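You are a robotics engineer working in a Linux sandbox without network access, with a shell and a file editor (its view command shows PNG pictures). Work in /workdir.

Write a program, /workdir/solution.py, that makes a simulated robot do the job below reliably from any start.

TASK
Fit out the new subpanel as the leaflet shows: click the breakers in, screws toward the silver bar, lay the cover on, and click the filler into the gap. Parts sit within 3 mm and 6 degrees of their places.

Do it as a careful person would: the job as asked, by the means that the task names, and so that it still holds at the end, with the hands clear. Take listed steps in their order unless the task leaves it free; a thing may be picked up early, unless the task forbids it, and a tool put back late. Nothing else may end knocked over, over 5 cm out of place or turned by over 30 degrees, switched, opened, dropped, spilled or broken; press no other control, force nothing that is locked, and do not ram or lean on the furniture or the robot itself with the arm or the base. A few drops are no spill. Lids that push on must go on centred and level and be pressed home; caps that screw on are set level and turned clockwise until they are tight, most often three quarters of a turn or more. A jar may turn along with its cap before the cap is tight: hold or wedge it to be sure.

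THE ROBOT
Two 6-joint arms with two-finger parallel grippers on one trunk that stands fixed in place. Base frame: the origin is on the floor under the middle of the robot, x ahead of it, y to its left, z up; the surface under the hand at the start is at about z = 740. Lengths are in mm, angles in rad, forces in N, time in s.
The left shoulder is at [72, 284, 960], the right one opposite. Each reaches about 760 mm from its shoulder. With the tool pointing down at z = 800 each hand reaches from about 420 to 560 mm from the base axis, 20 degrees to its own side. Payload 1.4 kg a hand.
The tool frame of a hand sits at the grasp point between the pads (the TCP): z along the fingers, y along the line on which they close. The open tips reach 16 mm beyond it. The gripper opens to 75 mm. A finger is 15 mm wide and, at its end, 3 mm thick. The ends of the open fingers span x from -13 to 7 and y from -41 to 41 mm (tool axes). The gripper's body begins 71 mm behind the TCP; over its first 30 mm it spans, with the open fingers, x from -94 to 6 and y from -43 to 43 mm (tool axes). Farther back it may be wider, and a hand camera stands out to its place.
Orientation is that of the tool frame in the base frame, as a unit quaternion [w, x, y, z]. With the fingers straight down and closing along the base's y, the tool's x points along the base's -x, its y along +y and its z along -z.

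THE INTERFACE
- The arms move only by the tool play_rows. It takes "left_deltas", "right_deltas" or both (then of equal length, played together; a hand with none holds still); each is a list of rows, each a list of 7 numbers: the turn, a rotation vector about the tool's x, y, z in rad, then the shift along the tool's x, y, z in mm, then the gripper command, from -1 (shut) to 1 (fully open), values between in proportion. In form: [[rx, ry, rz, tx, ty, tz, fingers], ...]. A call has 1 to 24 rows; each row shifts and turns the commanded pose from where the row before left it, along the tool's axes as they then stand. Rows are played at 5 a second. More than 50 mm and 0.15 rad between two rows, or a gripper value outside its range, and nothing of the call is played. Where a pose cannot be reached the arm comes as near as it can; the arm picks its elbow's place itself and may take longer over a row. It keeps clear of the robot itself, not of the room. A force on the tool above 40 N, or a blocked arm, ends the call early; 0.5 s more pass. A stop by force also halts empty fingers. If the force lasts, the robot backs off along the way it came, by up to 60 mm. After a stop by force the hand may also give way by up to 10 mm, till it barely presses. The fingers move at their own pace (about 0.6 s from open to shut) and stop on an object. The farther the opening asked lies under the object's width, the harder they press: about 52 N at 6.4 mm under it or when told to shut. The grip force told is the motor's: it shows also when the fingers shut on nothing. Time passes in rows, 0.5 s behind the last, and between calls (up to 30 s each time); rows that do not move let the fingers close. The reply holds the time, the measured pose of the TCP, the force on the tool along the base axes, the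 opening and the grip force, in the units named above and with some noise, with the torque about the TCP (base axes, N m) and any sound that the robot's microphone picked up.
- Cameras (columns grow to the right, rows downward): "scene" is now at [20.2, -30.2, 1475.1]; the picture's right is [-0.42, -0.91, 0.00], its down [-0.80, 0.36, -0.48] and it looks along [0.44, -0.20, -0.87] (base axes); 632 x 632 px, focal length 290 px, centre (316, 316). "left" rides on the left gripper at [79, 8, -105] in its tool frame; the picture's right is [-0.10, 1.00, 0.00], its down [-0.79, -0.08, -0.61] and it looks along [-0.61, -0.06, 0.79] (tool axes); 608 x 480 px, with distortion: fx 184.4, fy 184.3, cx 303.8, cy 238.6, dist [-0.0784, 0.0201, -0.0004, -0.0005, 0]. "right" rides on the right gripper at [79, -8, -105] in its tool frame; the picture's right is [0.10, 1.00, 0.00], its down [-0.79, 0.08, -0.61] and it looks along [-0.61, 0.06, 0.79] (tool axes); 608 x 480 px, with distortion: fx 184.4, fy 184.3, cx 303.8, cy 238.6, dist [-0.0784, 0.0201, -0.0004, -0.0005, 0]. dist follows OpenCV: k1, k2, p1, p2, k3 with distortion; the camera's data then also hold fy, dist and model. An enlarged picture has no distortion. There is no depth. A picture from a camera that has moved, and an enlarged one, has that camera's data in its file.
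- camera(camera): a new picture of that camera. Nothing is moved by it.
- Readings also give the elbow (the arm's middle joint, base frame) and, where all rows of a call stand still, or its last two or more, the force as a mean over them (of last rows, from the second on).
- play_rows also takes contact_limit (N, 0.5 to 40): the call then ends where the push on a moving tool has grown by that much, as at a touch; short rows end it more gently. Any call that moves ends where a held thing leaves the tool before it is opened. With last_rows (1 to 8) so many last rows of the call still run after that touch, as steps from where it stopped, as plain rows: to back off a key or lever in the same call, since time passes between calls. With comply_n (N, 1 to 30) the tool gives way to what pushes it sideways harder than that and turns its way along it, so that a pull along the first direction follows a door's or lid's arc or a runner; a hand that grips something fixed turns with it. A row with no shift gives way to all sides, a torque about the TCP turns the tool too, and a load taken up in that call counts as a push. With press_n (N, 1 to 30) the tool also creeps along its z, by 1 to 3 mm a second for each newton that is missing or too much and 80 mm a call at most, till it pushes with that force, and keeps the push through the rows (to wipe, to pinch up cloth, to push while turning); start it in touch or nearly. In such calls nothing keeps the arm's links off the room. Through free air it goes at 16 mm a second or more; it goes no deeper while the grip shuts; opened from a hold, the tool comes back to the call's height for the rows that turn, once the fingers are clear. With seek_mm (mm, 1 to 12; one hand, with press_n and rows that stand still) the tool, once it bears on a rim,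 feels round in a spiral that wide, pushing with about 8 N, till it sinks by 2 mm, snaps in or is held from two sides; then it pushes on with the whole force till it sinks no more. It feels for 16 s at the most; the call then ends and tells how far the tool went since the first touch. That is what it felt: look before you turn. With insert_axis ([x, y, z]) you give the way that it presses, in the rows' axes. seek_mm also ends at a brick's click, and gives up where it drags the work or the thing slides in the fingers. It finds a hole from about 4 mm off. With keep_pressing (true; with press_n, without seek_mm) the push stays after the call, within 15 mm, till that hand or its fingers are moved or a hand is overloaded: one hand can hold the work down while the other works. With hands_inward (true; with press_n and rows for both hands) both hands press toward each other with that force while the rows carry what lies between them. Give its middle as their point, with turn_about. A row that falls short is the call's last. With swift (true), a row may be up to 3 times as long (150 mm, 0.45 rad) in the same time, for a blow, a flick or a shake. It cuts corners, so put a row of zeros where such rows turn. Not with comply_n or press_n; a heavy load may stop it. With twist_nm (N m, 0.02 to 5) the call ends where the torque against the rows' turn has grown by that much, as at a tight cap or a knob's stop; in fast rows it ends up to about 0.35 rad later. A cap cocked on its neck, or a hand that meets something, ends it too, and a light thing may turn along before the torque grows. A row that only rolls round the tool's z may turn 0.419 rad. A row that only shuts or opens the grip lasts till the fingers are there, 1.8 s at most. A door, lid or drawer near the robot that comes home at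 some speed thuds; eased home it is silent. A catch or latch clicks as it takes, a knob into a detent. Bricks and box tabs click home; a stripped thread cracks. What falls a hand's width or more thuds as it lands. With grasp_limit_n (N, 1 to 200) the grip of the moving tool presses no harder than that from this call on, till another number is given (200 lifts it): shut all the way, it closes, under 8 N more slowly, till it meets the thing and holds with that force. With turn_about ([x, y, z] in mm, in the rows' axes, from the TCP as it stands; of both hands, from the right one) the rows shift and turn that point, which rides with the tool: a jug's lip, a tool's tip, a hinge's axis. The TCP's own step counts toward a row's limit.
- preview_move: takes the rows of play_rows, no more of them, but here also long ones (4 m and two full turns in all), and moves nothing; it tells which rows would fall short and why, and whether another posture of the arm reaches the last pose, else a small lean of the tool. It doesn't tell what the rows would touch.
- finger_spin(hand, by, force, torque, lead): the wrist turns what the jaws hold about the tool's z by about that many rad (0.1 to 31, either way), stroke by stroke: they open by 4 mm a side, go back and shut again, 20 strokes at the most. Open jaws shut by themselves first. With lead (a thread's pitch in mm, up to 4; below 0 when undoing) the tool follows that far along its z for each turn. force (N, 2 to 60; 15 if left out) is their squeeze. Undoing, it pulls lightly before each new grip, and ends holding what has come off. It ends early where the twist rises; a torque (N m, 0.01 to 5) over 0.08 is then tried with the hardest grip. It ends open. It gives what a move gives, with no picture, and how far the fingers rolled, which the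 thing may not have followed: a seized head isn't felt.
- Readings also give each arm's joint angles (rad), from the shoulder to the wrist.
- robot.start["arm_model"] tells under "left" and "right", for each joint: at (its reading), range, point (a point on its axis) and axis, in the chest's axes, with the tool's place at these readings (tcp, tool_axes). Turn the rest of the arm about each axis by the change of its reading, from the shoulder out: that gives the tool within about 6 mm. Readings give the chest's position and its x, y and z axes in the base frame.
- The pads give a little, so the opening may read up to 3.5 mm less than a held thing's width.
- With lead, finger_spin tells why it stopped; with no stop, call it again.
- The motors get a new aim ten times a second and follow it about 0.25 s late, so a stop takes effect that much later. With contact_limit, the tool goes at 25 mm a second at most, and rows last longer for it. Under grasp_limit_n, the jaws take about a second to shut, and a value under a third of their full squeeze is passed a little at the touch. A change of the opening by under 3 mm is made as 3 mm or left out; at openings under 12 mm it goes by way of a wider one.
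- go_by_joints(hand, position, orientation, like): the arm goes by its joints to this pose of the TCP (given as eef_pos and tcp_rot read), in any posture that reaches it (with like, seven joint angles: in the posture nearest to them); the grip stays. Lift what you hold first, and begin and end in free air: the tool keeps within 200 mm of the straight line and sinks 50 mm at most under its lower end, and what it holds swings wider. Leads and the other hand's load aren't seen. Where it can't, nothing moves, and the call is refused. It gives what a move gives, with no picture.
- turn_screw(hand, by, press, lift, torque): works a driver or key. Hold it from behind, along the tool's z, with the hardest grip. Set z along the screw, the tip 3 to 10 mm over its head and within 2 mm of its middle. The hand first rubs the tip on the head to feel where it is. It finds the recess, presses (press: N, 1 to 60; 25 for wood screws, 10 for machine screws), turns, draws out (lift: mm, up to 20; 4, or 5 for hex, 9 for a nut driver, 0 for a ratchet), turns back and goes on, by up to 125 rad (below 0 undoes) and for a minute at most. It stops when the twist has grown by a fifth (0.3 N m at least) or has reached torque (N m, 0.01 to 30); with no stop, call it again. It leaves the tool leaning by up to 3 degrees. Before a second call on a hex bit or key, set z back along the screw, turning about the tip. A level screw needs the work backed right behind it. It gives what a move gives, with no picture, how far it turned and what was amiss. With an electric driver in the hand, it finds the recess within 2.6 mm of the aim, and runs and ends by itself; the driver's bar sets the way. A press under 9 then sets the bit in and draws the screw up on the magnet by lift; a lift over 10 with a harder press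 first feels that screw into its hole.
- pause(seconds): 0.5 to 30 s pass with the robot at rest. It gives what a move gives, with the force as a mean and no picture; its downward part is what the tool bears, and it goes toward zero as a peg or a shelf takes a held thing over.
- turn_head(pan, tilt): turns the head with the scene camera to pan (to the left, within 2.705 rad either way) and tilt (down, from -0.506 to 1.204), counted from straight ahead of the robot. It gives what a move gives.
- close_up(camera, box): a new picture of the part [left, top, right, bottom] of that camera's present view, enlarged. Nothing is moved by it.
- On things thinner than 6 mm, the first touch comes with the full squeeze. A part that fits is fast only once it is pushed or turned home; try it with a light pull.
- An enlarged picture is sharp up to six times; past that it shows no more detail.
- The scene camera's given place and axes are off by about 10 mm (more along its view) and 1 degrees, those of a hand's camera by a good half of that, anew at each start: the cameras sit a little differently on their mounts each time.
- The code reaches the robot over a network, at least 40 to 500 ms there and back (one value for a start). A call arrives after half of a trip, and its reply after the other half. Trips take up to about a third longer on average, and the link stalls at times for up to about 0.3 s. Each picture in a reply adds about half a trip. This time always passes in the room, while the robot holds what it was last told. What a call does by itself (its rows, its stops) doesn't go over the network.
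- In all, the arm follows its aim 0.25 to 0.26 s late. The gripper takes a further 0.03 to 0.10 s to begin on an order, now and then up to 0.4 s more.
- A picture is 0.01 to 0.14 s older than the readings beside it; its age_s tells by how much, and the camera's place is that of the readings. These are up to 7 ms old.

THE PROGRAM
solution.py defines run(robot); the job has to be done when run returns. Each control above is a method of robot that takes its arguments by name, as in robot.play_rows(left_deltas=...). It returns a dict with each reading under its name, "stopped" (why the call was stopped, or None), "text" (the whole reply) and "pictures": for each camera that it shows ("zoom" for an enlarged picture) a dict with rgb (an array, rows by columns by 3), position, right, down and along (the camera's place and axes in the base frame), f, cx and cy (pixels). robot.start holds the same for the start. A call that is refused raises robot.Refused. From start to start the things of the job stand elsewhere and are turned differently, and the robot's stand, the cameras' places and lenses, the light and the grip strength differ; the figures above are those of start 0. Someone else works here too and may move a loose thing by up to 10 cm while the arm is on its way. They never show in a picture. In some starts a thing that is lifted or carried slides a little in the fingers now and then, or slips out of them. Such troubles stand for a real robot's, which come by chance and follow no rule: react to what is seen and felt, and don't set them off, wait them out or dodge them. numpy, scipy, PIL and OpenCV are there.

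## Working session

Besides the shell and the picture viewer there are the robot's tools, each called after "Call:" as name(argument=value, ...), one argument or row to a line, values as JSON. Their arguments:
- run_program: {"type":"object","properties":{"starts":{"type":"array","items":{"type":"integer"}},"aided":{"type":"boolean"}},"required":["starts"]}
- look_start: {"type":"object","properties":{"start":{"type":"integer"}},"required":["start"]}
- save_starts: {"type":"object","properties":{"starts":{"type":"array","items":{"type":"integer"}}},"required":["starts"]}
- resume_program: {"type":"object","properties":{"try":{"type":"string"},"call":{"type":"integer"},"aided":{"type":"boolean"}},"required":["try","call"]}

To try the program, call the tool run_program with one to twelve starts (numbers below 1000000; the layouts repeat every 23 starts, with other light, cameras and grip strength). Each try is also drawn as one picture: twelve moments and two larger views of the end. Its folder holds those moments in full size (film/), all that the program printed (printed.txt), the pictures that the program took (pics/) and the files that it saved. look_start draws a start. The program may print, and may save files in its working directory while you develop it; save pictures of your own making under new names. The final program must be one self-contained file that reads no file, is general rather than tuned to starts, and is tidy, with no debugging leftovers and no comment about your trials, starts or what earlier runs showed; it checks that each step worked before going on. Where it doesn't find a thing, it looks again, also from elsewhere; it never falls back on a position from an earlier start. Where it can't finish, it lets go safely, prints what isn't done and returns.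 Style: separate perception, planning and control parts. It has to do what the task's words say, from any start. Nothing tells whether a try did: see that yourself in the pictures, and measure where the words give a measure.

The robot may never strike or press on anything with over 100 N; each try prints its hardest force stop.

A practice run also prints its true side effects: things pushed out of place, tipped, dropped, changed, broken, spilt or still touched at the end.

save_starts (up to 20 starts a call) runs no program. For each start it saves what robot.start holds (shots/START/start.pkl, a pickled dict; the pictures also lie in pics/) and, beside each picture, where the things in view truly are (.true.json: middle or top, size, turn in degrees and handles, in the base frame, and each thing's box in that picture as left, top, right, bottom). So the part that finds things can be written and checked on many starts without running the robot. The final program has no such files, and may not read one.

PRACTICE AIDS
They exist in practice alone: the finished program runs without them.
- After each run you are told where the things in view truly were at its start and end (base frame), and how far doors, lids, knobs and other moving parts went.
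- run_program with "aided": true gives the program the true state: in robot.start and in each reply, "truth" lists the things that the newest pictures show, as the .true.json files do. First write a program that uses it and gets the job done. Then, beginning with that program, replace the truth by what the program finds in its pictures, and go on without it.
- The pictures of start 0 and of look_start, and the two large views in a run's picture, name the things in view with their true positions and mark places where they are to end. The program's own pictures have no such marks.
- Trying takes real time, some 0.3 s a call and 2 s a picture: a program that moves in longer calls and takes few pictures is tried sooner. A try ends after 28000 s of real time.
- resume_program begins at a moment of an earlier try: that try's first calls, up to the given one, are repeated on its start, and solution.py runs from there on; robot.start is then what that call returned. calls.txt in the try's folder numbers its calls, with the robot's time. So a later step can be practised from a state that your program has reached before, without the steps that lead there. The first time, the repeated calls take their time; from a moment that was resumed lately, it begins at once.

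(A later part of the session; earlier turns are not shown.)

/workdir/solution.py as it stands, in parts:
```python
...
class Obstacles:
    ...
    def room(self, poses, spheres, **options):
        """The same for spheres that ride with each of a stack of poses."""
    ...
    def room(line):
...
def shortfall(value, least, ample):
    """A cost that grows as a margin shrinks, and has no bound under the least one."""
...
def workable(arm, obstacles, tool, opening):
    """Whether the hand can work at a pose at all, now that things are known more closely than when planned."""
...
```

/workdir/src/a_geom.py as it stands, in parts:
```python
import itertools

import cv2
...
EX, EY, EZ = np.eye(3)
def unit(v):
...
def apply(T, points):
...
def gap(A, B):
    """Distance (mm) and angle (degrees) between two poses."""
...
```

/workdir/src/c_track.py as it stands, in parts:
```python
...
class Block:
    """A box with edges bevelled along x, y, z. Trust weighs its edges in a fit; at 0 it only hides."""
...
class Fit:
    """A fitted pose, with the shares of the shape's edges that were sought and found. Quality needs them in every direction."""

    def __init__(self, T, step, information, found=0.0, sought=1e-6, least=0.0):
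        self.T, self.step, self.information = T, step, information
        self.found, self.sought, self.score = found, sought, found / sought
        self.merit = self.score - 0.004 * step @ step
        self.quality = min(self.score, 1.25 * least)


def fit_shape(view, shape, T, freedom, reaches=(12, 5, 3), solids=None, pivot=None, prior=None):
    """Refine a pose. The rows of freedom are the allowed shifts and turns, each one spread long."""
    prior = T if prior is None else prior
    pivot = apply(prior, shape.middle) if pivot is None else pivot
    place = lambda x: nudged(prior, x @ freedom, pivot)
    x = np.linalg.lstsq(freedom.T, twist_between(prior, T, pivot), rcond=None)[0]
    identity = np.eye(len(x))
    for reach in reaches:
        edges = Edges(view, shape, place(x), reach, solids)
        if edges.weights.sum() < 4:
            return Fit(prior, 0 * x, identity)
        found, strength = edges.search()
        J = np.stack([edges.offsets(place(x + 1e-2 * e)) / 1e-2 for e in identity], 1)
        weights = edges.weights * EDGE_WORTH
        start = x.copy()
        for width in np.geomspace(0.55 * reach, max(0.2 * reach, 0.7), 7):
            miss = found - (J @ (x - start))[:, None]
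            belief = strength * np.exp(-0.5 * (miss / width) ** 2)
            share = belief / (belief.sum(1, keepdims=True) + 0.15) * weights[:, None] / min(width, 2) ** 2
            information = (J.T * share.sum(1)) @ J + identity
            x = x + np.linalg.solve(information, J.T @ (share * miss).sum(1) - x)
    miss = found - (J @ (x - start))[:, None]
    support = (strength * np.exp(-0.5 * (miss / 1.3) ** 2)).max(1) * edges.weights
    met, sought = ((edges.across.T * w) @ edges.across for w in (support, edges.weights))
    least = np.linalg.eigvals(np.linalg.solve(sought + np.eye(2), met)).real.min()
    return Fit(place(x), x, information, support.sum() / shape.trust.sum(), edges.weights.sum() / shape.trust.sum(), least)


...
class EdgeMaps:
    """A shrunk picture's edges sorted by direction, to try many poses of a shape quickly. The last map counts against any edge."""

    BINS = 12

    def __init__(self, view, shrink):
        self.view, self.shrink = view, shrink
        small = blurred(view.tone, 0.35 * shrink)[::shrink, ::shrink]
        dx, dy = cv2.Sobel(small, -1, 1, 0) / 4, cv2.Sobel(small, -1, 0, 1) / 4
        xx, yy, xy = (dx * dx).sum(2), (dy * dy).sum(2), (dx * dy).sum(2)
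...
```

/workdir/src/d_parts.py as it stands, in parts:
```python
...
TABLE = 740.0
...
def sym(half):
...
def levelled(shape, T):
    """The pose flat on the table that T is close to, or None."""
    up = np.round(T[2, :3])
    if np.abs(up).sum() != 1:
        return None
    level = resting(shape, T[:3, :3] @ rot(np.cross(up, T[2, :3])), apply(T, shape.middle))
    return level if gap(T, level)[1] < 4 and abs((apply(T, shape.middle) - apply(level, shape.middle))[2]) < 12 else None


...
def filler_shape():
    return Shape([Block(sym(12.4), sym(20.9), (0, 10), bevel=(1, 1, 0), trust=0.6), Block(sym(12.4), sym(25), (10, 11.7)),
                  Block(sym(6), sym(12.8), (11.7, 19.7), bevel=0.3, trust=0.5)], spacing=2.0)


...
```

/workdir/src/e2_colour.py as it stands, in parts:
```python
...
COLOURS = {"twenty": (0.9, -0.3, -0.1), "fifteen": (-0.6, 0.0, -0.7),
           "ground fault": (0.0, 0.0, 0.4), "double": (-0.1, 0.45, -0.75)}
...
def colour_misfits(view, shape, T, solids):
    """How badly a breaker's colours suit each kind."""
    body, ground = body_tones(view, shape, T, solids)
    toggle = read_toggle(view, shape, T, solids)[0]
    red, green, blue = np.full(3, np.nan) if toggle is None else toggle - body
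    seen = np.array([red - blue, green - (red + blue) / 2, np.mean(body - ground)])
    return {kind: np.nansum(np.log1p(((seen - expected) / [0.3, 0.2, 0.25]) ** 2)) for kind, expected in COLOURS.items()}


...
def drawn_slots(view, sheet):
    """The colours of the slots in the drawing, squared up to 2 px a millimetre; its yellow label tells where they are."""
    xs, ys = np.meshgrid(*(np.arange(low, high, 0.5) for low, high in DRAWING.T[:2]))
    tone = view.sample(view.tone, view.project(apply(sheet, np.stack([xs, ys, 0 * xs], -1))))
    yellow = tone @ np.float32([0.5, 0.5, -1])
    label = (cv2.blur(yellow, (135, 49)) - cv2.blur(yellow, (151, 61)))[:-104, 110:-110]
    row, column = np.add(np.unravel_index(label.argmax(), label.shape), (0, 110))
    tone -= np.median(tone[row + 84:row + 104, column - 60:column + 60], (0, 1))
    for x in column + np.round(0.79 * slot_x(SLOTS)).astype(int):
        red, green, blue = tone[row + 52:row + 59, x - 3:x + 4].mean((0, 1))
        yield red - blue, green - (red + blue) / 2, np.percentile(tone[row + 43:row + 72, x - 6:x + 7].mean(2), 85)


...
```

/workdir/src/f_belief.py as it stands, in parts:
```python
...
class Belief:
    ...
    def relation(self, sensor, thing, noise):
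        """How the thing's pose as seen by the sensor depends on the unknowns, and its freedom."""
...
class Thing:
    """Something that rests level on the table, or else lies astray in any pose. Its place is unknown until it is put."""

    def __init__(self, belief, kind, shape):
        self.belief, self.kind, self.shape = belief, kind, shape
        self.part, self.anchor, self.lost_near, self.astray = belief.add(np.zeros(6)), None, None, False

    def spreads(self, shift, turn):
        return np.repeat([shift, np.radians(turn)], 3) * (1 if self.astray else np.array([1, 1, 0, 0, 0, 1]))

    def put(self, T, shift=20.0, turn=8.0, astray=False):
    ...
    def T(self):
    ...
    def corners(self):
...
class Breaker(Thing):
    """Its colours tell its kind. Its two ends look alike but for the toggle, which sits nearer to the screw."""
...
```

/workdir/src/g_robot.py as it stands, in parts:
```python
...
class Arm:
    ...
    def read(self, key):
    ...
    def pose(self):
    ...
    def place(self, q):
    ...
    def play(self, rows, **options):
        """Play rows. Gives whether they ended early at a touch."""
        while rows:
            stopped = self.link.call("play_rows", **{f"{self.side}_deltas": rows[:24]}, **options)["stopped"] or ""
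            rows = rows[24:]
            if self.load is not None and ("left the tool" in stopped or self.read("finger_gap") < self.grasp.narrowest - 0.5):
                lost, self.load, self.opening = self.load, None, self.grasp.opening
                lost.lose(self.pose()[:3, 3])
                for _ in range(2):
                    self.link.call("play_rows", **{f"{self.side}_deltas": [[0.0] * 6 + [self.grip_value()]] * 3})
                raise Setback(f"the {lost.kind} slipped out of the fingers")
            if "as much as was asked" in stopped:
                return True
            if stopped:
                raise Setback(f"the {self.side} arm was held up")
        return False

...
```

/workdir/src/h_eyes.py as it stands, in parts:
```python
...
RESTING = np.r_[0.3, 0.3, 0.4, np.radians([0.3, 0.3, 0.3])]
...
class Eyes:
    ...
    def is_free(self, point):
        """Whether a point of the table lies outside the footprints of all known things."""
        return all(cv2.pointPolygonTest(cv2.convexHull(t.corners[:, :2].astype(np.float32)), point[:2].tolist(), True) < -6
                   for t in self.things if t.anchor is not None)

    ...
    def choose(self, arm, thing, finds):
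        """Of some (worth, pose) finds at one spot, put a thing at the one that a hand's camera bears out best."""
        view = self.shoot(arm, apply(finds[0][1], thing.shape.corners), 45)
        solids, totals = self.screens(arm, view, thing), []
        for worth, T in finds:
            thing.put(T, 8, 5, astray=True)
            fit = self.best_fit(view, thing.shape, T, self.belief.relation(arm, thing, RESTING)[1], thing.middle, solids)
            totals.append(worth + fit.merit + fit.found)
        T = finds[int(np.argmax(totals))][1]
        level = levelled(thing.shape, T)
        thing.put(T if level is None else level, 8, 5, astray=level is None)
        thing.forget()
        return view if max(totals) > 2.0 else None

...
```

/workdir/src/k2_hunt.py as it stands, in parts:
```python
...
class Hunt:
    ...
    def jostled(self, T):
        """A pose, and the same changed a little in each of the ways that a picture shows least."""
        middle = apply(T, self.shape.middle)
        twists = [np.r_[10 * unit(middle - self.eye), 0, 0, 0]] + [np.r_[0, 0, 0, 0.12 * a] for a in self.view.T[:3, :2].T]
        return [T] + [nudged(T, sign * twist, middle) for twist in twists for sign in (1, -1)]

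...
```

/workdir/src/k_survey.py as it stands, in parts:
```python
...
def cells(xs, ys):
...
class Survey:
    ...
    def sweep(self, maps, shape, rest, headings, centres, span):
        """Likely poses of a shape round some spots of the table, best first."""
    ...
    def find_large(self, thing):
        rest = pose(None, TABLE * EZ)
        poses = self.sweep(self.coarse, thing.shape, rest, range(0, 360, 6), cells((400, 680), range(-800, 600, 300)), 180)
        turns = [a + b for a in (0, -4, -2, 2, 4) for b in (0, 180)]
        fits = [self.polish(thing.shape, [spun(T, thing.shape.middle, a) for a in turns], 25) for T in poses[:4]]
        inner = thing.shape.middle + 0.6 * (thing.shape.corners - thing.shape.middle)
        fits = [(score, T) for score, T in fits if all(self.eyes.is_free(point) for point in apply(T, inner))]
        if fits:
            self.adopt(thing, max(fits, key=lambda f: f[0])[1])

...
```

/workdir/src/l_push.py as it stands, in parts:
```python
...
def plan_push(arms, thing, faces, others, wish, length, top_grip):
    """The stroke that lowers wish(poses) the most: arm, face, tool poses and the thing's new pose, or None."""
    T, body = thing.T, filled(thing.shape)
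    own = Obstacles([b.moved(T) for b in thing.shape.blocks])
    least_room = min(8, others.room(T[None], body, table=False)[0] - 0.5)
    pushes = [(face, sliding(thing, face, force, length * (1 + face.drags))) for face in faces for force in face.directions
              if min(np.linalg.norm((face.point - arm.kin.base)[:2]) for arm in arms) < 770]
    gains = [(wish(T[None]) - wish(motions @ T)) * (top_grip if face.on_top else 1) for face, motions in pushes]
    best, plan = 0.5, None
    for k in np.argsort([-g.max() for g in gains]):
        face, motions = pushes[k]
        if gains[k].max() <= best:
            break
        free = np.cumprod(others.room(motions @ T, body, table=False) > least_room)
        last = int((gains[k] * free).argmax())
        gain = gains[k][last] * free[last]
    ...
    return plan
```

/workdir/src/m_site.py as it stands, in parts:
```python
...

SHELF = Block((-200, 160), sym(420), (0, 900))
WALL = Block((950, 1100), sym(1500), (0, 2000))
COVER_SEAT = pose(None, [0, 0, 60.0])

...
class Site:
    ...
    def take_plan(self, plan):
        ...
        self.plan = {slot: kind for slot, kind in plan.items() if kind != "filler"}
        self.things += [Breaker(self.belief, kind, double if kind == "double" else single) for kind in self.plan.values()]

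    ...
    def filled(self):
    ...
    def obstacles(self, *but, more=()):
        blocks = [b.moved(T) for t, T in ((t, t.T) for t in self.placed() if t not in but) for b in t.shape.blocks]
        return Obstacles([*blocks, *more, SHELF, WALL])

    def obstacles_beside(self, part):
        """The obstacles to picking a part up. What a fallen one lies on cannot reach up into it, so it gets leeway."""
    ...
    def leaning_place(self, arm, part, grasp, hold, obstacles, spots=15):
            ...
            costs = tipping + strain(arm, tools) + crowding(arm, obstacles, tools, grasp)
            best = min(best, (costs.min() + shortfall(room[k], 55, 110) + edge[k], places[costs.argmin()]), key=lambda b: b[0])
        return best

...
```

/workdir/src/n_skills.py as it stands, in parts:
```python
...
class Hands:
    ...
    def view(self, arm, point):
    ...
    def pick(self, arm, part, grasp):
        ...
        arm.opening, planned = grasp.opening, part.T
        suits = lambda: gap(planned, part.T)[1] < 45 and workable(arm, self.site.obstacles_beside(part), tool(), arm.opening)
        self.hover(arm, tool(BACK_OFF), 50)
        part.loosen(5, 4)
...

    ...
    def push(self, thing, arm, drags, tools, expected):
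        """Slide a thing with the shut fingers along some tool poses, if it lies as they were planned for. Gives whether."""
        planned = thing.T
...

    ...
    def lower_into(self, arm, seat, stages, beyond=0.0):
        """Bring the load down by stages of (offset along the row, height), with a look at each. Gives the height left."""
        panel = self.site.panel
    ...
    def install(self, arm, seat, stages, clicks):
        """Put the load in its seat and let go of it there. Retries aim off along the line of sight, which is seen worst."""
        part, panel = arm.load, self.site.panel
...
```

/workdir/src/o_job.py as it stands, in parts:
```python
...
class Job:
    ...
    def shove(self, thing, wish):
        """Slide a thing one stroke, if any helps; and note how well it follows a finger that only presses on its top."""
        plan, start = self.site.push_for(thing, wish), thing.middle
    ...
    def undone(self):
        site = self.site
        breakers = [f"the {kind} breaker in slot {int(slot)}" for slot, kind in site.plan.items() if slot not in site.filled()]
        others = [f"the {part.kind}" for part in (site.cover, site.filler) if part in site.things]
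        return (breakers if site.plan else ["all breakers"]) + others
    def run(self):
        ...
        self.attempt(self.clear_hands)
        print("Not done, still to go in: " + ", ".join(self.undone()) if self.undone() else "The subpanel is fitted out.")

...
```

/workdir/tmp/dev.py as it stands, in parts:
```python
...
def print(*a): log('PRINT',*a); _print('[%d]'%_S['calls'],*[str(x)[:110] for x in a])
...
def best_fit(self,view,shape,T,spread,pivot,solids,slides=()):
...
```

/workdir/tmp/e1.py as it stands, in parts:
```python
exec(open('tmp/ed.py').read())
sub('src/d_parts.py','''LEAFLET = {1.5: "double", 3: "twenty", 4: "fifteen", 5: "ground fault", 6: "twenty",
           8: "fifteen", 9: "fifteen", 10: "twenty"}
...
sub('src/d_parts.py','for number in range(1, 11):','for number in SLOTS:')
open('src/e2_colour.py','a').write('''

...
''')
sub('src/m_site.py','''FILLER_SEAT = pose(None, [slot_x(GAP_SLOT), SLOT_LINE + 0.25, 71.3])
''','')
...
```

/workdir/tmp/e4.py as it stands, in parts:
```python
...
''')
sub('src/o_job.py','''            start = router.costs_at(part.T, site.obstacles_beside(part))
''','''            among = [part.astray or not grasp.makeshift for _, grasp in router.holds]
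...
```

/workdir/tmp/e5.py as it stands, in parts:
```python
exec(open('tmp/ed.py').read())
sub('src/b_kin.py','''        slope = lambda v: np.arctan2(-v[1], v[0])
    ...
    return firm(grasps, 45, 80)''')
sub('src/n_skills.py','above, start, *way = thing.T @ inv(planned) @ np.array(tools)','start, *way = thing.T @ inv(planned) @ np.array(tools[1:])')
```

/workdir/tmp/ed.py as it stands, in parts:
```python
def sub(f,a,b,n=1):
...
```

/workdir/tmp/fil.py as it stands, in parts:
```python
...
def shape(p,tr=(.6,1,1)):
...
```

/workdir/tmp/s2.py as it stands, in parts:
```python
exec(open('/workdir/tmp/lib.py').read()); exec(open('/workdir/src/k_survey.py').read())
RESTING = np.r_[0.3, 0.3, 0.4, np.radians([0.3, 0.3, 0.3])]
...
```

```bash
cd /workdir && sed -n 275,318p src/c_track.py && sed -n 116,124p src/k2_hunt.py && cat > tmp/e6.py <<'E'
exec(open('tmp/ed.py').read())
sub('src/c_track.py','''"""A fitted pose, with the shares of the shape's edges that were sought and found. Quality needs them in every direction."""''',
 '''"""A fitted pose, with the shares of edges that were sought and found. Quality needs them in every direction."""''')
sub('src/c_track.py','''    return Fit(place(x), x, information, support.sum() / shape.trust.sum(), edges.weights.sum() / shape.trust.sum(), least)''',
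 '''    whole = shape.trust.sum()
    return Fit(place(x), x, information, support.sum() / whole, edges.weights.sum() / whole, least)''')
sub('src/c_track.py','''"""A shrunk picture's edges sorted by direction, to try many poses of a shape quickly. The last map counts against any edge."""''',
 '''"""A shrunk picture's edges by direction, to try many poses quickly. The last map counts against any edge."""''')
sub('src/d_parts.py','''    return level if gap(T, level)[1] < 4 and abs((apply(T, shape.middle) - apply(level, shape.middle))[2]) < 12 else None''',
 '''    height = (apply(T, shape.middle) - apply(level, shape.middle))[2]
    return level if gap(T, level)[1] < 4 and abs(height) < 12 else None''')
sub('src/d_parts.py','''trust=0.6), Block(sym(12.4), sym(25), (10, 11.7)),''','''trust=0.6),
                  Block(sym(12.4), sym(25), (10, 11.7)),''')
sub('src/e2_colour.py','''    return {kind: np.nansum(np.log1p(((seen - expected) / [0.3, 0.2, 0.25]) ** 2)) for kind, expected in COLOURS.items()}''',
 '''    return {kind: np.nansum(np.log1p(((seen - usual) / [0.3, 0.2, 0.25]) ** 2)) for kind, usual in COLOURS.items()}''')
sub('src/e2_colour.py','''"""The colours of the slots in the drawing, squared up to 2 px a millimetre; its yellow label tells where they are."""''',
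 '''"""The colours of the drawing's slots. It is squared up to 2 px a millimetre and placed by its yellow label."""''')
sub('src/f_belief.py','''"""Something that rests level on the table, or else lies astray in any pose. Its place is unknown until it is put."""''',
 '''"""Something that rests level on the table, or lies astray in any pose. Its place is unknown until it is put."""''')
sub('src/g_robot.py','''            if self.load is not None and ("left the tool" in stopped or self.read("finger_gap") < self.grasp.narrowest - 0.5):''',
 '''            if self.load and ("left the tool" in stopped or self.read("finger_gap") < self.grasp.narrowest - 0.5):''')
sub('src/h_eyes.py','''        return all(cv2.pointPolygonTest(cv2.convexHull(t.corners[:, :2].astype(np.float32)), point[:2].tolist(), True) < -6
                   for t in self.things if t.anchor is not None)''',
 '''        footprints = [cv2.convexHull(t.corners[:, :2].astype(np.float32)) for t in self.things if t.anchor is not None]
        return all(cv2.pointPolygonTest(footprint, point[:2].tolist(), True) < -6 for footprint in footprints)''')
sub('src/h_eyes.py','''            fit = self.best_fit(view, thing.shape, T, self.belief.relation(arm, thing, RESTING)[1], thing.middle, solids)''',
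 '''            spread = self.belief.relation(arm, thing, RESTING)[1]
            fit = self.best_fit(view, thing.shape, T, spread, thing.middle, solids)''')
sub('src/k2_hunt.py','''        twists = [np.r_[10 * unit(middle - self.eye), 0, 0, 0]] + [np.r_[0, 0, 0, 0.12 * a] for a in self.view.T[:3, :2].T]''',
 '''        twists = [np.r_[10 * unit(middle - self.eye), 0, 0, 0]]
        twists += [np.r_[0, 0, 0, 0.12 * axis] for axis in self.view.T[:3, :2].T]''')
sub('src/k_survey.py','''        rest = pose(None, TABLE * EZ)
        poses = self.sweep(self.coarse, thing.shape, rest, range(0, 360, 6), cells((400, 680), range(-800, 600, 300)), 180)''',
 '''        rest, centres = pose(None, TABLE * EZ), cells((400, 680), range(-800, 600, 300))
        poses = self.sweep(self.coarse, thing.shape, rest, range(0, 360, 6), centres, 180)''')
sub('src/l_push.py','''length * (1 + face.drags))) for face in faces for force in face.directions
''','''length * (1 + face.drags)))
              for face in faces for force in face.directions
''')
sub('src/m_site.py','''        self.things += [Breaker(self.belief, kind, double if kind == "double" else single) for kind in self.plan.values()]''',
 '''        for kind in self.plan.values():
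            self.things.append(Breaker(self.belief, kind, double if kind == "double" else single))''')
sub('src/m_site.py','''            best = min(best, (costs.min() + shortfall(room[k], 55, 110) + edge[k], places[costs.argmin()]), key=lambda b: b[0])''',
 '''            cost = costs.min() + shortfall(room[k], 55, 110) + edge[k]
            if cost < best[0]:
                best = (cost, places[costs.argmin()])''')
sub('src/n_skills.py','''        suits = lambda: gap(planned, part.T)[1] < 45 and workable(arm, self.site.obstacles_beside(part), tool(), arm.opening)''',
 '''        suits = lambda: (gap(planned, part.T)[1] < 45
                         and workable(arm, self.site.obstacles_beside(part), tool(), arm.opening))''')
sub('src/n_skills.py','''"""Slide a thing with the shut fingers along some tool poses, if it lies as they were planned for. Gives whether."""''',
 '''"""Slide a thing with the shut fingers along some tool poses. Gives False if it no longer lies as planned."""''')
sub('src/n_skills.py','''"""Bring the load down by stages of (offset along the row, height), with a look at each. Gives the height left."""''',
 '''"""Lower the load by stages of (offset along the row, height), with a look at each. Gives the height left."""''')
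sub('src/n_skills.py','''"""Put the load in its seat and let go of it there. Retries aim off along the line of sight, which is seen worst."""''',
 '''"""Put the load in its seat and let go. Retries aim off along the line of sight, which is judged worst."""''')
sub('src/o_job.py','''"""Slide a thing one stroke, if any helps; and note how well it follows a finger that only presses on its top."""''',
 '''"""Slide a thing one stroke, if any helps, and note how well it follows a finger that presses on its top."""''')
sub('src/o_job.py','''        breakers = [f"the {kind} breaker in slot {int(slot)}" for slot, kind in site.plan.items() if slot not in site.filled()]''',
 '''        breakers = [f"the {kind} breaker in slot {int(slot)}"
                    for slot, kind in site.plan.items() if slot not in site.filled()]''')
sub('src/o_job.py','''        print("Not done, still to go in: " + ", ".join(self.undone()) if self.undone() else "The subpanel is fitted out.")''',
 '''        undone = ", ".join(self.undone())
        print(f"Not done, still to go in: {undone}." if undone else "The subpanel is fitted out.")''')
sub('src/m_site.py','''SHELF = Block((-200, 160), sym(420), (0, 900))
WALL = Block((950, 1100), sym(1500), (0, 2000))
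''','''# The hands keep off the robot's own stand, and out of the room beyond the table.
BOUNDS = [Block((-200, 160), sym(420), (0, 900)), Block((950, 1100), sym(1500), (0, 2000))]
''')
sub('src/m_site.py','SHELF, WALL]','*BOUNDS]',2)
sub('src/a_geom.py','import itertools\n','''"""Fits out a subpanel as its leaflet shows: the breakers first, then the cover, then the filler.

Perception  fits models of the parts to the edges in pictures, and learns the errors of cameras and arms as it goes.
Planning    chooses grasps, regrasps by way of the table, pushes for what lies too far, and free paths.
Control     plays the moves, feels for contact and listens for the catches.

A step that goes otherwise than planned raises a Setback; the table is then looked over and the step is tried again.
Lengths are in mm and forces in N; poses are 4 x 4 matrices in the robot's base frame unless said otherwise.
"""

import itertools
''')
E
python tmp/e6.py; grep -n "SHELF\|WALL" src/*.py tmp/dev.py; awk 'length>120{print FILENAME":"FNR": "$0}' src/*.py; ./mk.sh && python -c "import solution" && wc solution.py
```

```text
    def offsets(self, T):
        return np.sum((self.view.project(apply(T, self.points)) - self.pixels) * self.across, 1)


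class Fit:
    """A fitted pose, with the shares of the shape's edges that were sought and found. Quality needs them in every direction."""

    def __init__(self, T, step, information, found=0.0, sought=1e-6, least=0.0):
        self.T, self.step, self.information = T, step, information
        self.found, self.sought, self.score = found, sought, found / sought
        self.merit = self.score - 0.004 * step @ step
        self.quality = min(self.score, 1.25 * least)


def fit_shape(view, shape, T, freedom, reaches=(12, 5, 3), solids=None, pivot=None, prior=None):
    """Refine a pose. The rows of freedom are the allowed shifts and turns, each one spread long."""
    prior = T if prior is None else prior
    pivot = apply(prior, shape.middle) if pivot is None else pivot
    place = lambda x: nudged(prior, x @ freedom, pivot)
    x = np.linalg.lstsq(freedom.T, twist_between(prior, T, pivot), rcond=None)[0]
    identity = np.eye(len(x))
    for reach in reaches:
        edges = Edges(view, shape, place(x), reach, solids)
        if edges.weights.sum() < 4:
            return Fit(prior, 0 * x, identity)
        found, strength = edges.search()
        J = np.stack([edges.offsets(place(x + 1e-2 * e)) / 1e-2 for e in identity], 1)
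        weights = edges.weights * EDGE_WORTH
        start = x.copy()
        for width in np.geomspace(0.55 * reach, max(0.2 * reach, 0.7), 7):
            miss = found - (J @ (x - start))[:, None]
            belief = strength * np.exp(-0.5 * (miss / width) ** 2)
            share = belief / (belief.sum(1, keepdims=True) + 0.15) * weights[:, None] / min(width, 2) ** 2
            information = (J.T * share.sum(1)) @ J + identity
            x = x + np.linalg.solve(information, J.T @ (share * miss).sum(1) - x)
    miss = found - (J @ (x - start))[:, None]
    support = (strength * np.exp(-0.5 * (miss / 1.3) ** 2)).max(1) * edges.weights
    met, sought = ((edges.across.T * w) @ edges.across for w in (support, edges.weights))
    least = np.linalg.eigvals(np.linalg.solve(sought + np.eye(2), met)).real.min()
    return Fit(place(x), x, information, support.sum() / shape.trust.sum(), edges.weights.sum() / shape.trust.sum(), least)


def freedom(shift=(0, 0, 0), turn=(0, 0, 0), axes=np.eye(3)):
        return fit.score + fit.found + 0.8 * self.explains(fit.T)

    def jostled(self, T):
        """A pose, and the same changed a little in each of the ways that a picture shows least."""
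        middle = apply(T, self.shape.middle)
        twists = [np.r_[10 * unit(middle - self.eye), 0, 0, 0]] + [np.r_[0, 0, 0, 0.12 * a] for a in self.view.T[:3, :2].T]
        return [T] + [nudged(T, sign * twist, middle) for twist in twists for sign in (1, -1)]

    def finds(self, seats):
  2887  16601 140475 solution.py
```

```bash
cd /workdir && cp solution.py tmp/final_v1.py
```

```text
(no output)
```

Call:
run_program(
  starts=[12,13,14,15,16,17,18,19,20,21,22],
  aided=false,
)

```text
start 12: the program ran to its end; ended at 1751 s after 1245 calls; force stops 0; side effects: none; picture: runs/057_start12/film.png
truly, at the start (base frame, mm): new subpanel middle [581.0, -41.0, 774.0], turned -89.0 degrees; subpanel cover middle [707.0, 265.0, 750.0], turned 167.0 degrees; double breaker middle [443.0, 222.0, 765.0], turned 170.0 degrees; twenty amp breaker middle [314.0, 318.0, 752.0], turned -95.0 degrees; fifteen amp breaker middle [423.0, -393.0, 752.0], turned -23.0 degrees; ground fault breaker middle [584.0, 491.0, 752.0], turned 72.0 degrees; twenty amp breaker middle [325.0, 24.0, 752.0], turned -15.0 degrees; fifteen amp breaker middle [640.0, -287.0, 752.0], turned 114.0 degrees; fifteen amp breaker middle [375.0, -94.0, 752.0], turned -172.0 degrees; twenty amp breaker middle [452.0, -264.0, 752.0], turned -87.0 degrees; filler plate middle [518.0, -449.0, 750.0], turned 40.0 degrees
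truly, at the end (base frame, mm): new subpanel middle [412.0, -62.0, 774.0], turned -92.0 degrees; subpanel cover middle [413.0, -62.0, 810.0], turned -92.0 degrees; double breaker middle [430.0, 39.0, 794.0], turned -91.0 degrees; twenty amp breaker middle [429.0, 1.0, 794.0], turned -91.0 degrees; fifteen amp breaker middle [426.0, -126.0, 794.0], turned -92.0 degrees; ground fault breaker middle [428.0, -50.0, 794.0], turned -91.0 degrees; twenty amp breaker middle [427.0, -75.0, 794.0], turned -91.0 degrees; fifteen amp breaker middle [429.0, -24.0, 794.0], turned -91.0 degrees; fifteen amp breaker middle [425.0, -151.0, 794.0], turned -92.0 degrees; twenty amp breaker middle [424.0, -177.0, 794.0], turned -92.0 degrees; filler plate middle [427.0, -101.0, 821.0], turned 89.0 degrees
Setback: the leaflet is not where it was
Setback: the ground fault slipped out of the fingers
Setback: the double slipped out of the fingers
The subpanel is fitted out.

start 13: the program ran to its end; ended at 2005 s after 1190 calls; force stops 0; side effects: none; picture: runs/057_start13/film.png
truly, at the start (base frame, mm): new subpanel middle [570.0, -40.0, 774.0], turned -90.0 degrees; subpanel cover middle [759.0, 333.0, 750.0], turned 171.0 degrees; double breaker middle [465.0, 437.0, 765.0], turned 141.0 degrees; twenty amp breaker middle [503.0, 182.0, 752.0], turned 178.0 degrees; fifteen amp breaker middle [381.0, -511.0, 752.0], turned -4.0 degrees; ground fault breaker middle [432.0, 290.0, 752.0], turned -99.0 degrees; twenty amp breaker middle [348.0, 65.0, 752.0], turned 44.0 degrees; fifteen amp breaker middle [617.0, -366.0, 752.0], turned -146.0 degrees; fifteen amp breaker middle [639.0, -254.0, 752.0], turned -60.0 degrees; twenty amp breaker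 middle [312.0, -311.0, 752.0], turned -113.0 degrees; filler plate middle [506.0, -322.0, 750.0], turned 34.0 degrees
truly, at the end (base frame, mm): new subpanel middle [425.0, -38.0, 774.0], turned -90.0 degrees; subpanel cover middle [425.0, -37.0, 810.0], turned -90.0 degrees; double breaker middle [440.0, 64.0, 794.0], turned -90.0 degrees; twenty amp breaker middle [440.0, -50.0, 794.0], turned -90.0 degrees; fifteen amp breaker middle [440.0, -101.0, 794.0], turned -90.0 degrees; ground fault breaker middle [440.0, -25.0, 794.0], turned -89.0 degrees; twenty amp breaker middle [440.0, -152.0, 794.0], turned -90.0 degrees; fifteen amp breaker middle [440.0, -127.0, 794.0], turned -90.0 degrees; fifteen amp breaker middle [440.0, 0.0, 794.0], turned -90.0 degrees; twenty amp breaker middle [440.0, 26.0, 794.0], turned -90.0 degrees; filler plate middle [440.0, -75.0, 821.0], turned 90.0 degrees
The subpanel is fitted out.

start 14: the program ran to its end; ended at 1557 s after 1069 calls; force stops 0; side effects: none; picture: runs/057_start14/film.png
truly, at the start (base frame, mm): new subpanel middle [548.0, -105.0, 774.0], turned 91.0 degrees; subpanel cover middle [722.0, 254.0, 750.0], turned 175.0 degrees; double breaker middle [485.0, 410.0, 765.0], turned 177.0 degrees; twenty amp breaker middle [330.0, 63.0, 752.0], turned -84.0 degrees; fifteen amp breaker middle [331.0, -293.0, 752.0], turned 22.0 degrees; ground fault breaker middle [457.0, 185.0, 752.0], turned 105.0 degrees; twenty amp breaker middle [309.0, 359.0, 752.0], turned 63.0 degrees; fifteen amp breaker middle [438.0, -359.0, 752.0], turned -78.0 degrees; fifteen amp breaker middle [371.0, -562.0, 752.0], turned 144.0 degrees; twenty amp breaker middle [610.0, -457.0, 752.0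], turned 95.0 degrees; filler plate middle [622.0, -349.0, 750.0], turned 105.0 degrees
truly, at the end (base frame, mm): new subpanel middle [548.0, -106.0, 774.0], turned 91.0 degrees; subpanel cover middle [547.0, -106.0, 810.0], turned 91.0 degrees; double breaker middle [534.0, -208.0, 794.0], turned 91.0 degrees; twenty amp breaker middle [531.0, 8.0, 794.0], turned 92.0 degrees; fifteen amp breaker middle [533.0, -144.0, 794.0], turned 91.0 degrees; ground fault breaker middle [533.0, -119.0, 794.0], turned 91.0 degrees; twenty amp breaker middle [534.0, -169.0, 794.0], turned 91.0 degrees; fifteen amp breaker middle [531.0, -43.0, 794.0], turned 92.0 degrees; fifteen amp breaker middle [531.0, -17.0, 794.0], turned 91.0 degrees; twenty amp breaker middle [532.0, -93.0, 794.0], turned 91.0 degrees; filler plate middle [531.0, -69.0, 821.0], turned 91.0 degrees
Setback: the cover is not where it was
The subpanel is fitted out.

start 15: the program ran to its end; ended at 1407 s after 1147 calls; force stops 0; side effects: none; picture: runs/057_start15/film.png
truly, at the start (base frame, mm): new subpanel middle [581.0, -35.0, 774.0], turned -87.0 degrees; subpanel cover middle [788.0, 353.0, 750.0], turned 104.0 degrees; double breaker middle [533.0, 443.0, 765.0], turned -90.0 degrees; twenty amp breaker middle [381.0, 43.0, 752.0], turned 114.0 degrees; fifteen amp breaker middle [562.0, -431.0, 752.0], turned -78.0 degrees; ground fault breaker middle [470.0, 214.0, 752.0], turned 146.0 degrees; twenty amp breaker middle [305.0, 259.0, 752.0], turned -59.0 degrees; fifteen amp breaker middle [402.0, -149.0, 752.0], turned 48.0 degrees; fifteen amp breaker middle [534.0, -291.0, 752.0], turned 156.0 degrees; twenty amp breaker middle [563.0, -556.0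, 752.0], turned 179.0 degrees; filler plate middle [361.0, -282.0, 750.0], turned 90.0 degrees
truly, at the end (base frame, mm): new subpanel middle [492.0, -67.0, 774.0], turned -88.0 degrees; subpanel cover middle [492.0, -68.0, 810.0], turned -88.0 degrees; double breaker middle [503.0, 34.0, 794.0], turned -88.0 degrees; twenty amp breaker middle [510.0, -181.0, 794.0], turned -89.0 degrees; fifteen amp breaker middle [509.0, -130.0, 794.0], turned -89.0 degrees; ground fault breaker middle [506.0, -54.0, 794.0], turned -88.0 degrees; twenty amp breaker middle [505.0, -4.0, 794.0], turned -88.0 degrees; fifteen amp breaker middle [505.0, -29.0, 794.0], turned -88.0 degrees; fifteen amp breaker middle [509.0, -156.0, 794.0], turned -89.0 degrees; twenty amp breaker middle [507.0, -80.0, 794.0], turned -88.0 degrees; filler plate middle [509.0, -105.0, 821.0], turned -87.0 degrees
The subpanel is fitted out.

start 16: the program ran to its end; ended at 1512 s after 1137 calls; force stops 0; side effects: none; picture: runs/057_start16/film.png
truly, at the start (base frame, mm): new subpanel middle [588.0, -19.0, 774.0], turned -91.0 degrees; subpanel cover middle [798.0, 340.0, 750.0], turned -80.0 degrees; double breaker middle [400.0, 401.0, 765.0], turned 4.0 degrees; twenty amp breaker middle [423.0, 292.0, 752.0], turned -57.0 degrees; fifteen amp breaker middle [656.0, -512.0, 752.0], turned -64.0 degrees; ground fault breaker middle [395.0, 153.0, 752.0], turned -122.0 degrees; twenty amp breaker middle [412.0, -8.0, 752.0], turned -147.0 degrees; fifteen amp breaker middle [343.0, -269.0, 752.0], turned -2.0 degrees; fifteen amp breaker middle [499.0, -269.0, 752.0], turned -177.0 degrees; twenty amp breaker middle [409.0, -439.0, 752.0], turned -161.0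 degrees; filler plate middle [536.0, -545.0, 750.0], turned 0.0 degrees
truly, at the end (base frame, mm): new subpanel middle [455.0, -15.0, 774.0], turned -91.0 degrees; subpanel cover middle [788.0, 448.0, 750.0], turned -102.0 degrees; double breaker middle [471.0, 86.0, 794.0], turned -91.0 degrees; twenty amp breaker middle [471.0, 48.0, 794.0], turned -91.0 degrees; fifteen amp breaker middle [470.0, 23.0, 794.0], turned -90.0 degrees; ground fault breaker middle [470.0, -3.0, 794.0], turned -90.0 degrees; twenty amp breaker middle [470.0, -29.0, 794.0], turned -90.0 degrees; fifteen amp breaker middle [469.0, -79.0, 794.0], turned -90.0 degrees; fifteen amp breaker middle [469.0, -104.0, 794.0], turned -90.0 degrees; twenty amp breaker middle [469.0, -130.0, 794.0], turned -91.0 degrees; filler plate middle [536.0, -545.0, 750.0], turned 0.0 degrees
Setback: the fifteen slipped out of the fingers
Setback: cannot get a good hold of the cover
Setback: cannot get a good hold of the cover
Setback: cannot get a good hold of the cover
Setback: cannot get a good hold of the cover
Setback: cannot get a good hold of the cover
Setback: cannot get a good hold of the cover
Setback: cannot get a good hold of the cover
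Not done, still to go in: the cover, the filler.

start 17: the program ran to its end; ended at 63 s after 74 calls; force stops 0; side effects: none; picture: runs/057_start17/film.png
truly, at the start (base frame, mm): new subpanel middle [610.0, -65.0, 774.0], turned -89.0 degrees; subpanel cover middle [806.0, 343.0, 750.0], turned 177.0 degrees; double breaker middle [457.0, 426.0, 765.0], turned 148.0 degrees; twenty amp breaker middle [429.0, 194.0, 778.0], turned -92.0 degrees; fifteen amp breaker middle [423.0, -267.0, 752.0], turned -95.0 degrees; ground fault breaker middle [542.0, 295.0, 752.0], turned -94.0 degrees; twenty amp breaker middle [289.0, 162.0, 752.0], turned -157.0 degrees; fifteen amp breaker middle [298.0, -353.0, 752.0], turned -33.0 degrees; fifteen amp breaker middle [665.0, -387.0, 752.0], turned -180.0 degrees; twenty amp breaker middle [406.0, -93.0, 752.0], turned -64.0 degrees; filler plate middle [479.0, -385.0, 750.0], turned 1.0 degrees
truly, at the end (base frame, mm): new subpanel middle [610.0, -65.0, 774.0], turned -89.0 degrees; subpanel cover middle [806.0, 343.0, 750.0], turned 177.0 degrees; double breaker middle [457.0, 426.0, 765.0], turned 148.0 degrees; twenty amp breaker middle [429.0, 194.0, 778.0], turned -92.0 degrees; fifteen amp breaker middle [423.0, -267.0, 752.0], turned -95.0 degrees; ground fault breaker middle [542.0, 295.0, 752.0], turned -94.0 degrees; twenty amp breaker middle [289.0, 162.0, 752.0], turned -157.0 degrees; fifteen amp breaker middle [298.0, -353.0, 752.0], turned -33.0 degrees; fifteen amp breaker middle [665.0, -387.0, 752.0], turned -180.0 degrees; twenty amp breaker middle [406.0, -93.0, 752.0], turned -64.0 degrees; filler plate middle [479.0, -385.0, 750.0], turned 1.0 degrees
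Setback: not found: leaflet, filler
Setback: not found: leaflet, filler
Setback: not found: leaflet, filler
Setback: not found: leaflet, filler
Setback: not found: leaflet, filler
Setback: not found: leaflet, filler
Setback: not found: leaflet, filler
Not done, still to go in: all breakers, the cover, the filler.

start 18: the program ran to its end; ended at 1844 s after 1137 calls; force stops 0; side effects: none; picture: runs/057_start18/film.png
truly, at the start (base frame, mm): new subpanel middle [570.0, -90.0, 774.0], turned -90.0 degrees; subpanel cover middle [743.0, 323.0, 750.0], turned 60.0 degrees; double breaker middle [490.0, 355.0, 765.0], turned -47.0 degrees; twenty amp breaker middle [698.0, 27.0, 778.0], turned 175.0 degrees; fifteen amp breaker middle [389.0, -240.0, 752.0], turned -135.0 degrees; ground fault breaker middle [340.0, 145.0, 752.0], turned 115.0 degrees; twenty amp breaker middle [491.0, 203.0, 752.0], turned 160.0 degrees; fifteen amp breaker middle [373.0, 18.0, 752.0], turned 91.0 degrees; fifteen amp breaker middle [476.0, -469.0, 752.0], turned -127.0 degrees; twenty amp breaker middle [429.0, -372.0, 752.0], turned -60.0 degrees
truly, at the end (base frame, mm): new subpanel middle [435.0, -86.0, 774.0], turned -91.0 degrees; subpanel cover middle [435.0, -85.0, 810.0], turned -91.0 degrees; double breaker middle [451.0, 15.0, 794.0], turned -91.0 degrees; twenty amp breaker middle [448.0, -201.0, 794.0], turned -91.0 degrees; fifteen amp breaker middle [450.0, -49.0, 794.0], turned -91.0 degrees; ground fault breaker middle [450.0, -74.0, 794.0], turned -92.0 degrees; twenty amp breaker middle [449.0, -99.0, 794.0], turned -91.0 degrees; fifteen amp breaker middle [449.0, -150.0, 794.0], turned -92.0 degrees; fifteen amp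 breaker middle [448.0, -175.0, 794.0], turned -92.0 degrees; twenty amp breaker middle [451.0, -23.0, 794.0], turned -92.0 degrees; filler plate middle [449.0, -124.0, 821.0], turned 89.0 degrees
Setback: the twenty is not where it was
The subpanel is fitted out.

start 19: the program ran to its end; ended at 1668 s after 1287 calls; force stops 0; side effects: none; picture: runs/057_start19/film.png
truly, at the start (base frame, mm): new subpanel middle [601.0, -44.0, 774.0], turned -91.0 degrees; subpanel cover middle [799.0, 345.0, 750.0], turned -116.0 degrees; double breaker middle [531.0, 361.0, 765.0], turned -57.0 degrees; twenty amp breaker middle [409.0, 117.0, 752.0], turned -136.0 degrees; fifteen amp breaker middle [375.0, -504.0, 752.0], turned -5.0 degrees; ground fault breaker middle [536.0, 227.0, 752.0], turned 71.0 degrees; twenty amp breaker middle [320.0, 249.0, 752.0], turned 147.0 degrees; fifteen amp breaker middle [574.0, -272.0, 752.0], turned 54.0 degrees; fifteen amp breaker middle [313.0, -319.0, 752.0], turned 13.0 degrees; twenty amp breaker middle [495.0, -317.0, 778.0], turned 178.0 degrees; filler plate middle [505.0, -407.0, 750.0], turned -149.0 degrees
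truly, at the end (base frame, mm): new subpanel middle [462.0, -19.0, 774.0], turned -90.0 degrees; subpanel cover middle [462.0, -19.0, 811.0], turned -90.0 degrees; double breaker middle [477.0, 82.0, 794.0], turned -90.0 degrees; twenty amp breaker middle [477.0, 44.0, 794.0], turned -90.0 degrees; fifteen amp breaker middle [478.0, -82.0, 794.0], turned -91.0 degrees; ground fault breaker middle [477.0, -6.0, 794.0], turned -90.0 degrees; twenty amp breaker middle [478.0, -133.0, 794.0], turned -90.0 degrees; fifteen amp breaker middle [478.0, -108.0, 794.0], turned -90.0 degrees; fifteen amp breaker middle [477.0, 19.0, 794.0], turned -90.0 degrees; twenty amp breaker middle [477.0, -32.0, 795.0], turned -90.0 degrees; filler plate middle [477.0, -57.0, 821.0], turned 91.0 degrees
Setback: the twenty slipped out of the fingers
Setback: the cover slipped out of the fingers
The subpanel is fitted out.

start 20: the program ran to its end; ended at 1598 s after 1061 calls; force stops 0; side effects: none; picture: runs/057_start20/film.png
truly, at the start (base frame, mm): new subpanel middle [422.0, -210.0, 774.0], turned -3.0 degrees; subpanel cover middle [741.0, 186.0, 750.0], turned -62.0 degrees; double breaker middle [515.0, 233.0, 765.0], turned -148.0 degrees; twenty amp breaker middle [331.0, 217.0, 752.0], turned 84.0 degrees; fifteen amp breaker middle [566.0, -423.0, 752.0], turned 124.0 degrees; ground fault breaker middle [285.0, -35.0, 752.0], turned 13.0 degrees; twenty amp breaker middle [406.0, 14.0, 752.0], turned -50.0 degrees; fifteen amp breaker middle [505.0, -394.0, 752.0], turned 3.0 degrees; fifteen amp breaker middle [597.0, -554.0, 752.0], turned 140.0 degrees; twenty amp breaker middle [293.0, -502.0, 752.0], turned -77.0 degrees;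 filler plate middle [412.0, -589.0, 750.0], turned 138.0 degrees
truly, at the end (base frame, mm): new subpanel middle [422.0, -210.0, 774.0], turned -3.0 degrees; subpanel cover middle [421.0, -210.0, 810.0], turned -3.0 degrees; double breaker middle [321.0, -190.0, 794.0], turned -3.0 degrees; twenty amp breaker middle [537.0, -201.0, 794.0], turned -3.0 degrees; fifteen amp breaker middle [384.0, -193.0, 794.0], turned -3.0 degrees; ground fault breaker middle [410.0, -195.0, 794.0], turned -3.0 degrees; twenty amp breaker middle [359.0, -192.0, 794.0], turned -3.0 degrees; fifteen amp breaker middle [486.0, -198.0, 794.0], turned -3.0 degrees; fifteen amp breaker middle [511.0, -200.0, 794.0], turned -3.0 degrees; twenty amp breaker middle [435.0, -196.0, 794.0], turned -3.0 degrees; filler plate middle [460.0, -197.0, 821.0], turned 178.0 degrees
Setback: the fifteen is not where it was
Setback: the twenty slipped out of the fingers
The subpanel is fitted out.

start 21: the program ran to its end; ended at 1748 s after 1409 calls; force stops 0; side effects: none; picture: runs/057_start21/film.png
truly, at the start (base frame, mm): new subpanel middle [587.0, -35.0, 774.0], turned -88.0 degrees; subpanel cover middle [780.0, 337.0, 750.0], turned -133.0 degrees; double breaker middle [342.0, 370.0, 765.0], turned 71.0 degrees; twenty amp breaker middle [360.0, -75.0, 752.0], turned 7.0 degrees; fifteen amp breaker middle [499.0, -510.0, 752.0], turned -109.0 degrees; ground fault breaker middle [394.0, 168.0, 752.0], turned 125.0 degrees; twenty amp breaker middle [463.0, 291.0, 752.0], turned 6.0 degrees; fifteen amp breaker middle [638.0, -262.0, 752.0], turned -174.0 degrees; fifteen amp breaker middle [390.0, -440.0, 752.0], turned 47.0 degrees; twenty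 amp breaker middle [737.0, -422.0, 752.0], turned 47.0 degrees; filler plate middle [436.0, -201.0, 750.0], turned 96.0 degrees
truly, at the end (base frame, mm): new subpanel middle [526.0, -56.0, 774.0], turned -89.0 degrees; subpanel cover middle [525.0, -57.0, 810.0], turned -89.0 degrees; double breaker middle [539.0, 46.0, 794.0], turned -89.0 degrees; twenty amp breaker middle [540.0, 8.0, 794.0], turned -89.0 degrees; fifteen amp breaker middle [540.0, -18.0, 794.0], turned -89.0 degrees; ground fault breaker middle [540.0, -43.0, 794.0], turned -89.0 degrees; twenty amp breaker middle [540.0, -69.0, 794.0], turned -89.0 degrees; fifteen amp breaker middle [542.0, -119.0, 794.0], turned -90.0 degrees; fifteen amp breaker middle [542.0, -145.0, 794.0], turned -89.0 degrees; twenty amp breaker middle [542.0, -170.0, 794.0], turned -89.0 degrees; filler plate middle [540.0, -95.0, 821.0], turned 90.0 degrees
Setback: the fifteen slipped out of the fingers
Setback: the twenty slipped out of the fingers
Setback: the cover slipped out of the fingers
The subpanel is fitted out.

start 22: the program ran to its end; ended at 1680 s after 1270 calls; force stops 0; side effects: none; picture: runs/057_start22/film.png
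truly, at the start (base frame, mm): new subpanel middle [552.0, -125.0, 774.0], turned 87.0 degrees; subpanel cover middle [744.0, 346.0, 750.0], turned -159.0 degrees; double breaker middle [299.0, 434.0, 765.0], turned 15.0 degrees; twenty amp breaker middle [291.0, 63.0, 752.0], turned 30.0 degrees; fifteen amp breaker middle [356.0, -368.0, 752.0], turned -20.0 degrees; ground fault breaker middle [482.0, 185.0, 752.0], turned -130.0 degrees; twenty amp breaker middle [363.0, 202.0, 752.0], turned 88.0 degrees; fifteen amp breaker middle [534.0, -359.0, 752.0], turned -3.0 degrees; fifteen amp breaker middle [431.0, -533.0, 752.0], turned 3.0 degrees; twenty amp breaker middle [342.0, -233.0, 752.0], turned 8.0 degrees; filler plate middle [568.0, -547.0, 750.0], turned 115.0 degrees
truly, at the end (base frame, mm): new subpanel middle [552.0, -126.0, 774.0], turned 87.0 degrees; subpanel cover middle [553.0, -127.0, 810.0], turned 87.0 degrees; double breaker middle [532.0, -226.0, 794.0], turned 87.0 degrees; twenty amp breaker middle [537.0, -112.0, 794.0], turned 87.0 degrees; fifteen amp breaker middle [541.0, -36.0, 794.0], turned 87.0 degrees; ground fault breaker middle [536.0, -138.0, 794.0], turned 88.0 degrees; twenty amp breaker middle [542.0, -11.0, 794.0], turned 87.0 degrees; fifteen amp breaker middle [535.0, -163.0, 794.0], turned 88.0 degrees; fifteen amp breaker middle [540.0, -62.0, 794.0], turned 87.0 degrees; twenty amp breaker middle [534.0, -188.0, 794.0], turned 88.0 degrees; filler plate middle [540.0, -88.0, 821.0], turned -93.0 degrees
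Setback: cannot make out how the fifteen sits in the hand
Setback: the twenty slipped out of the fingers
Setback: the double slipped out of the fingers
Setback: the double is not where it was
The subpanel is fitted out.
```

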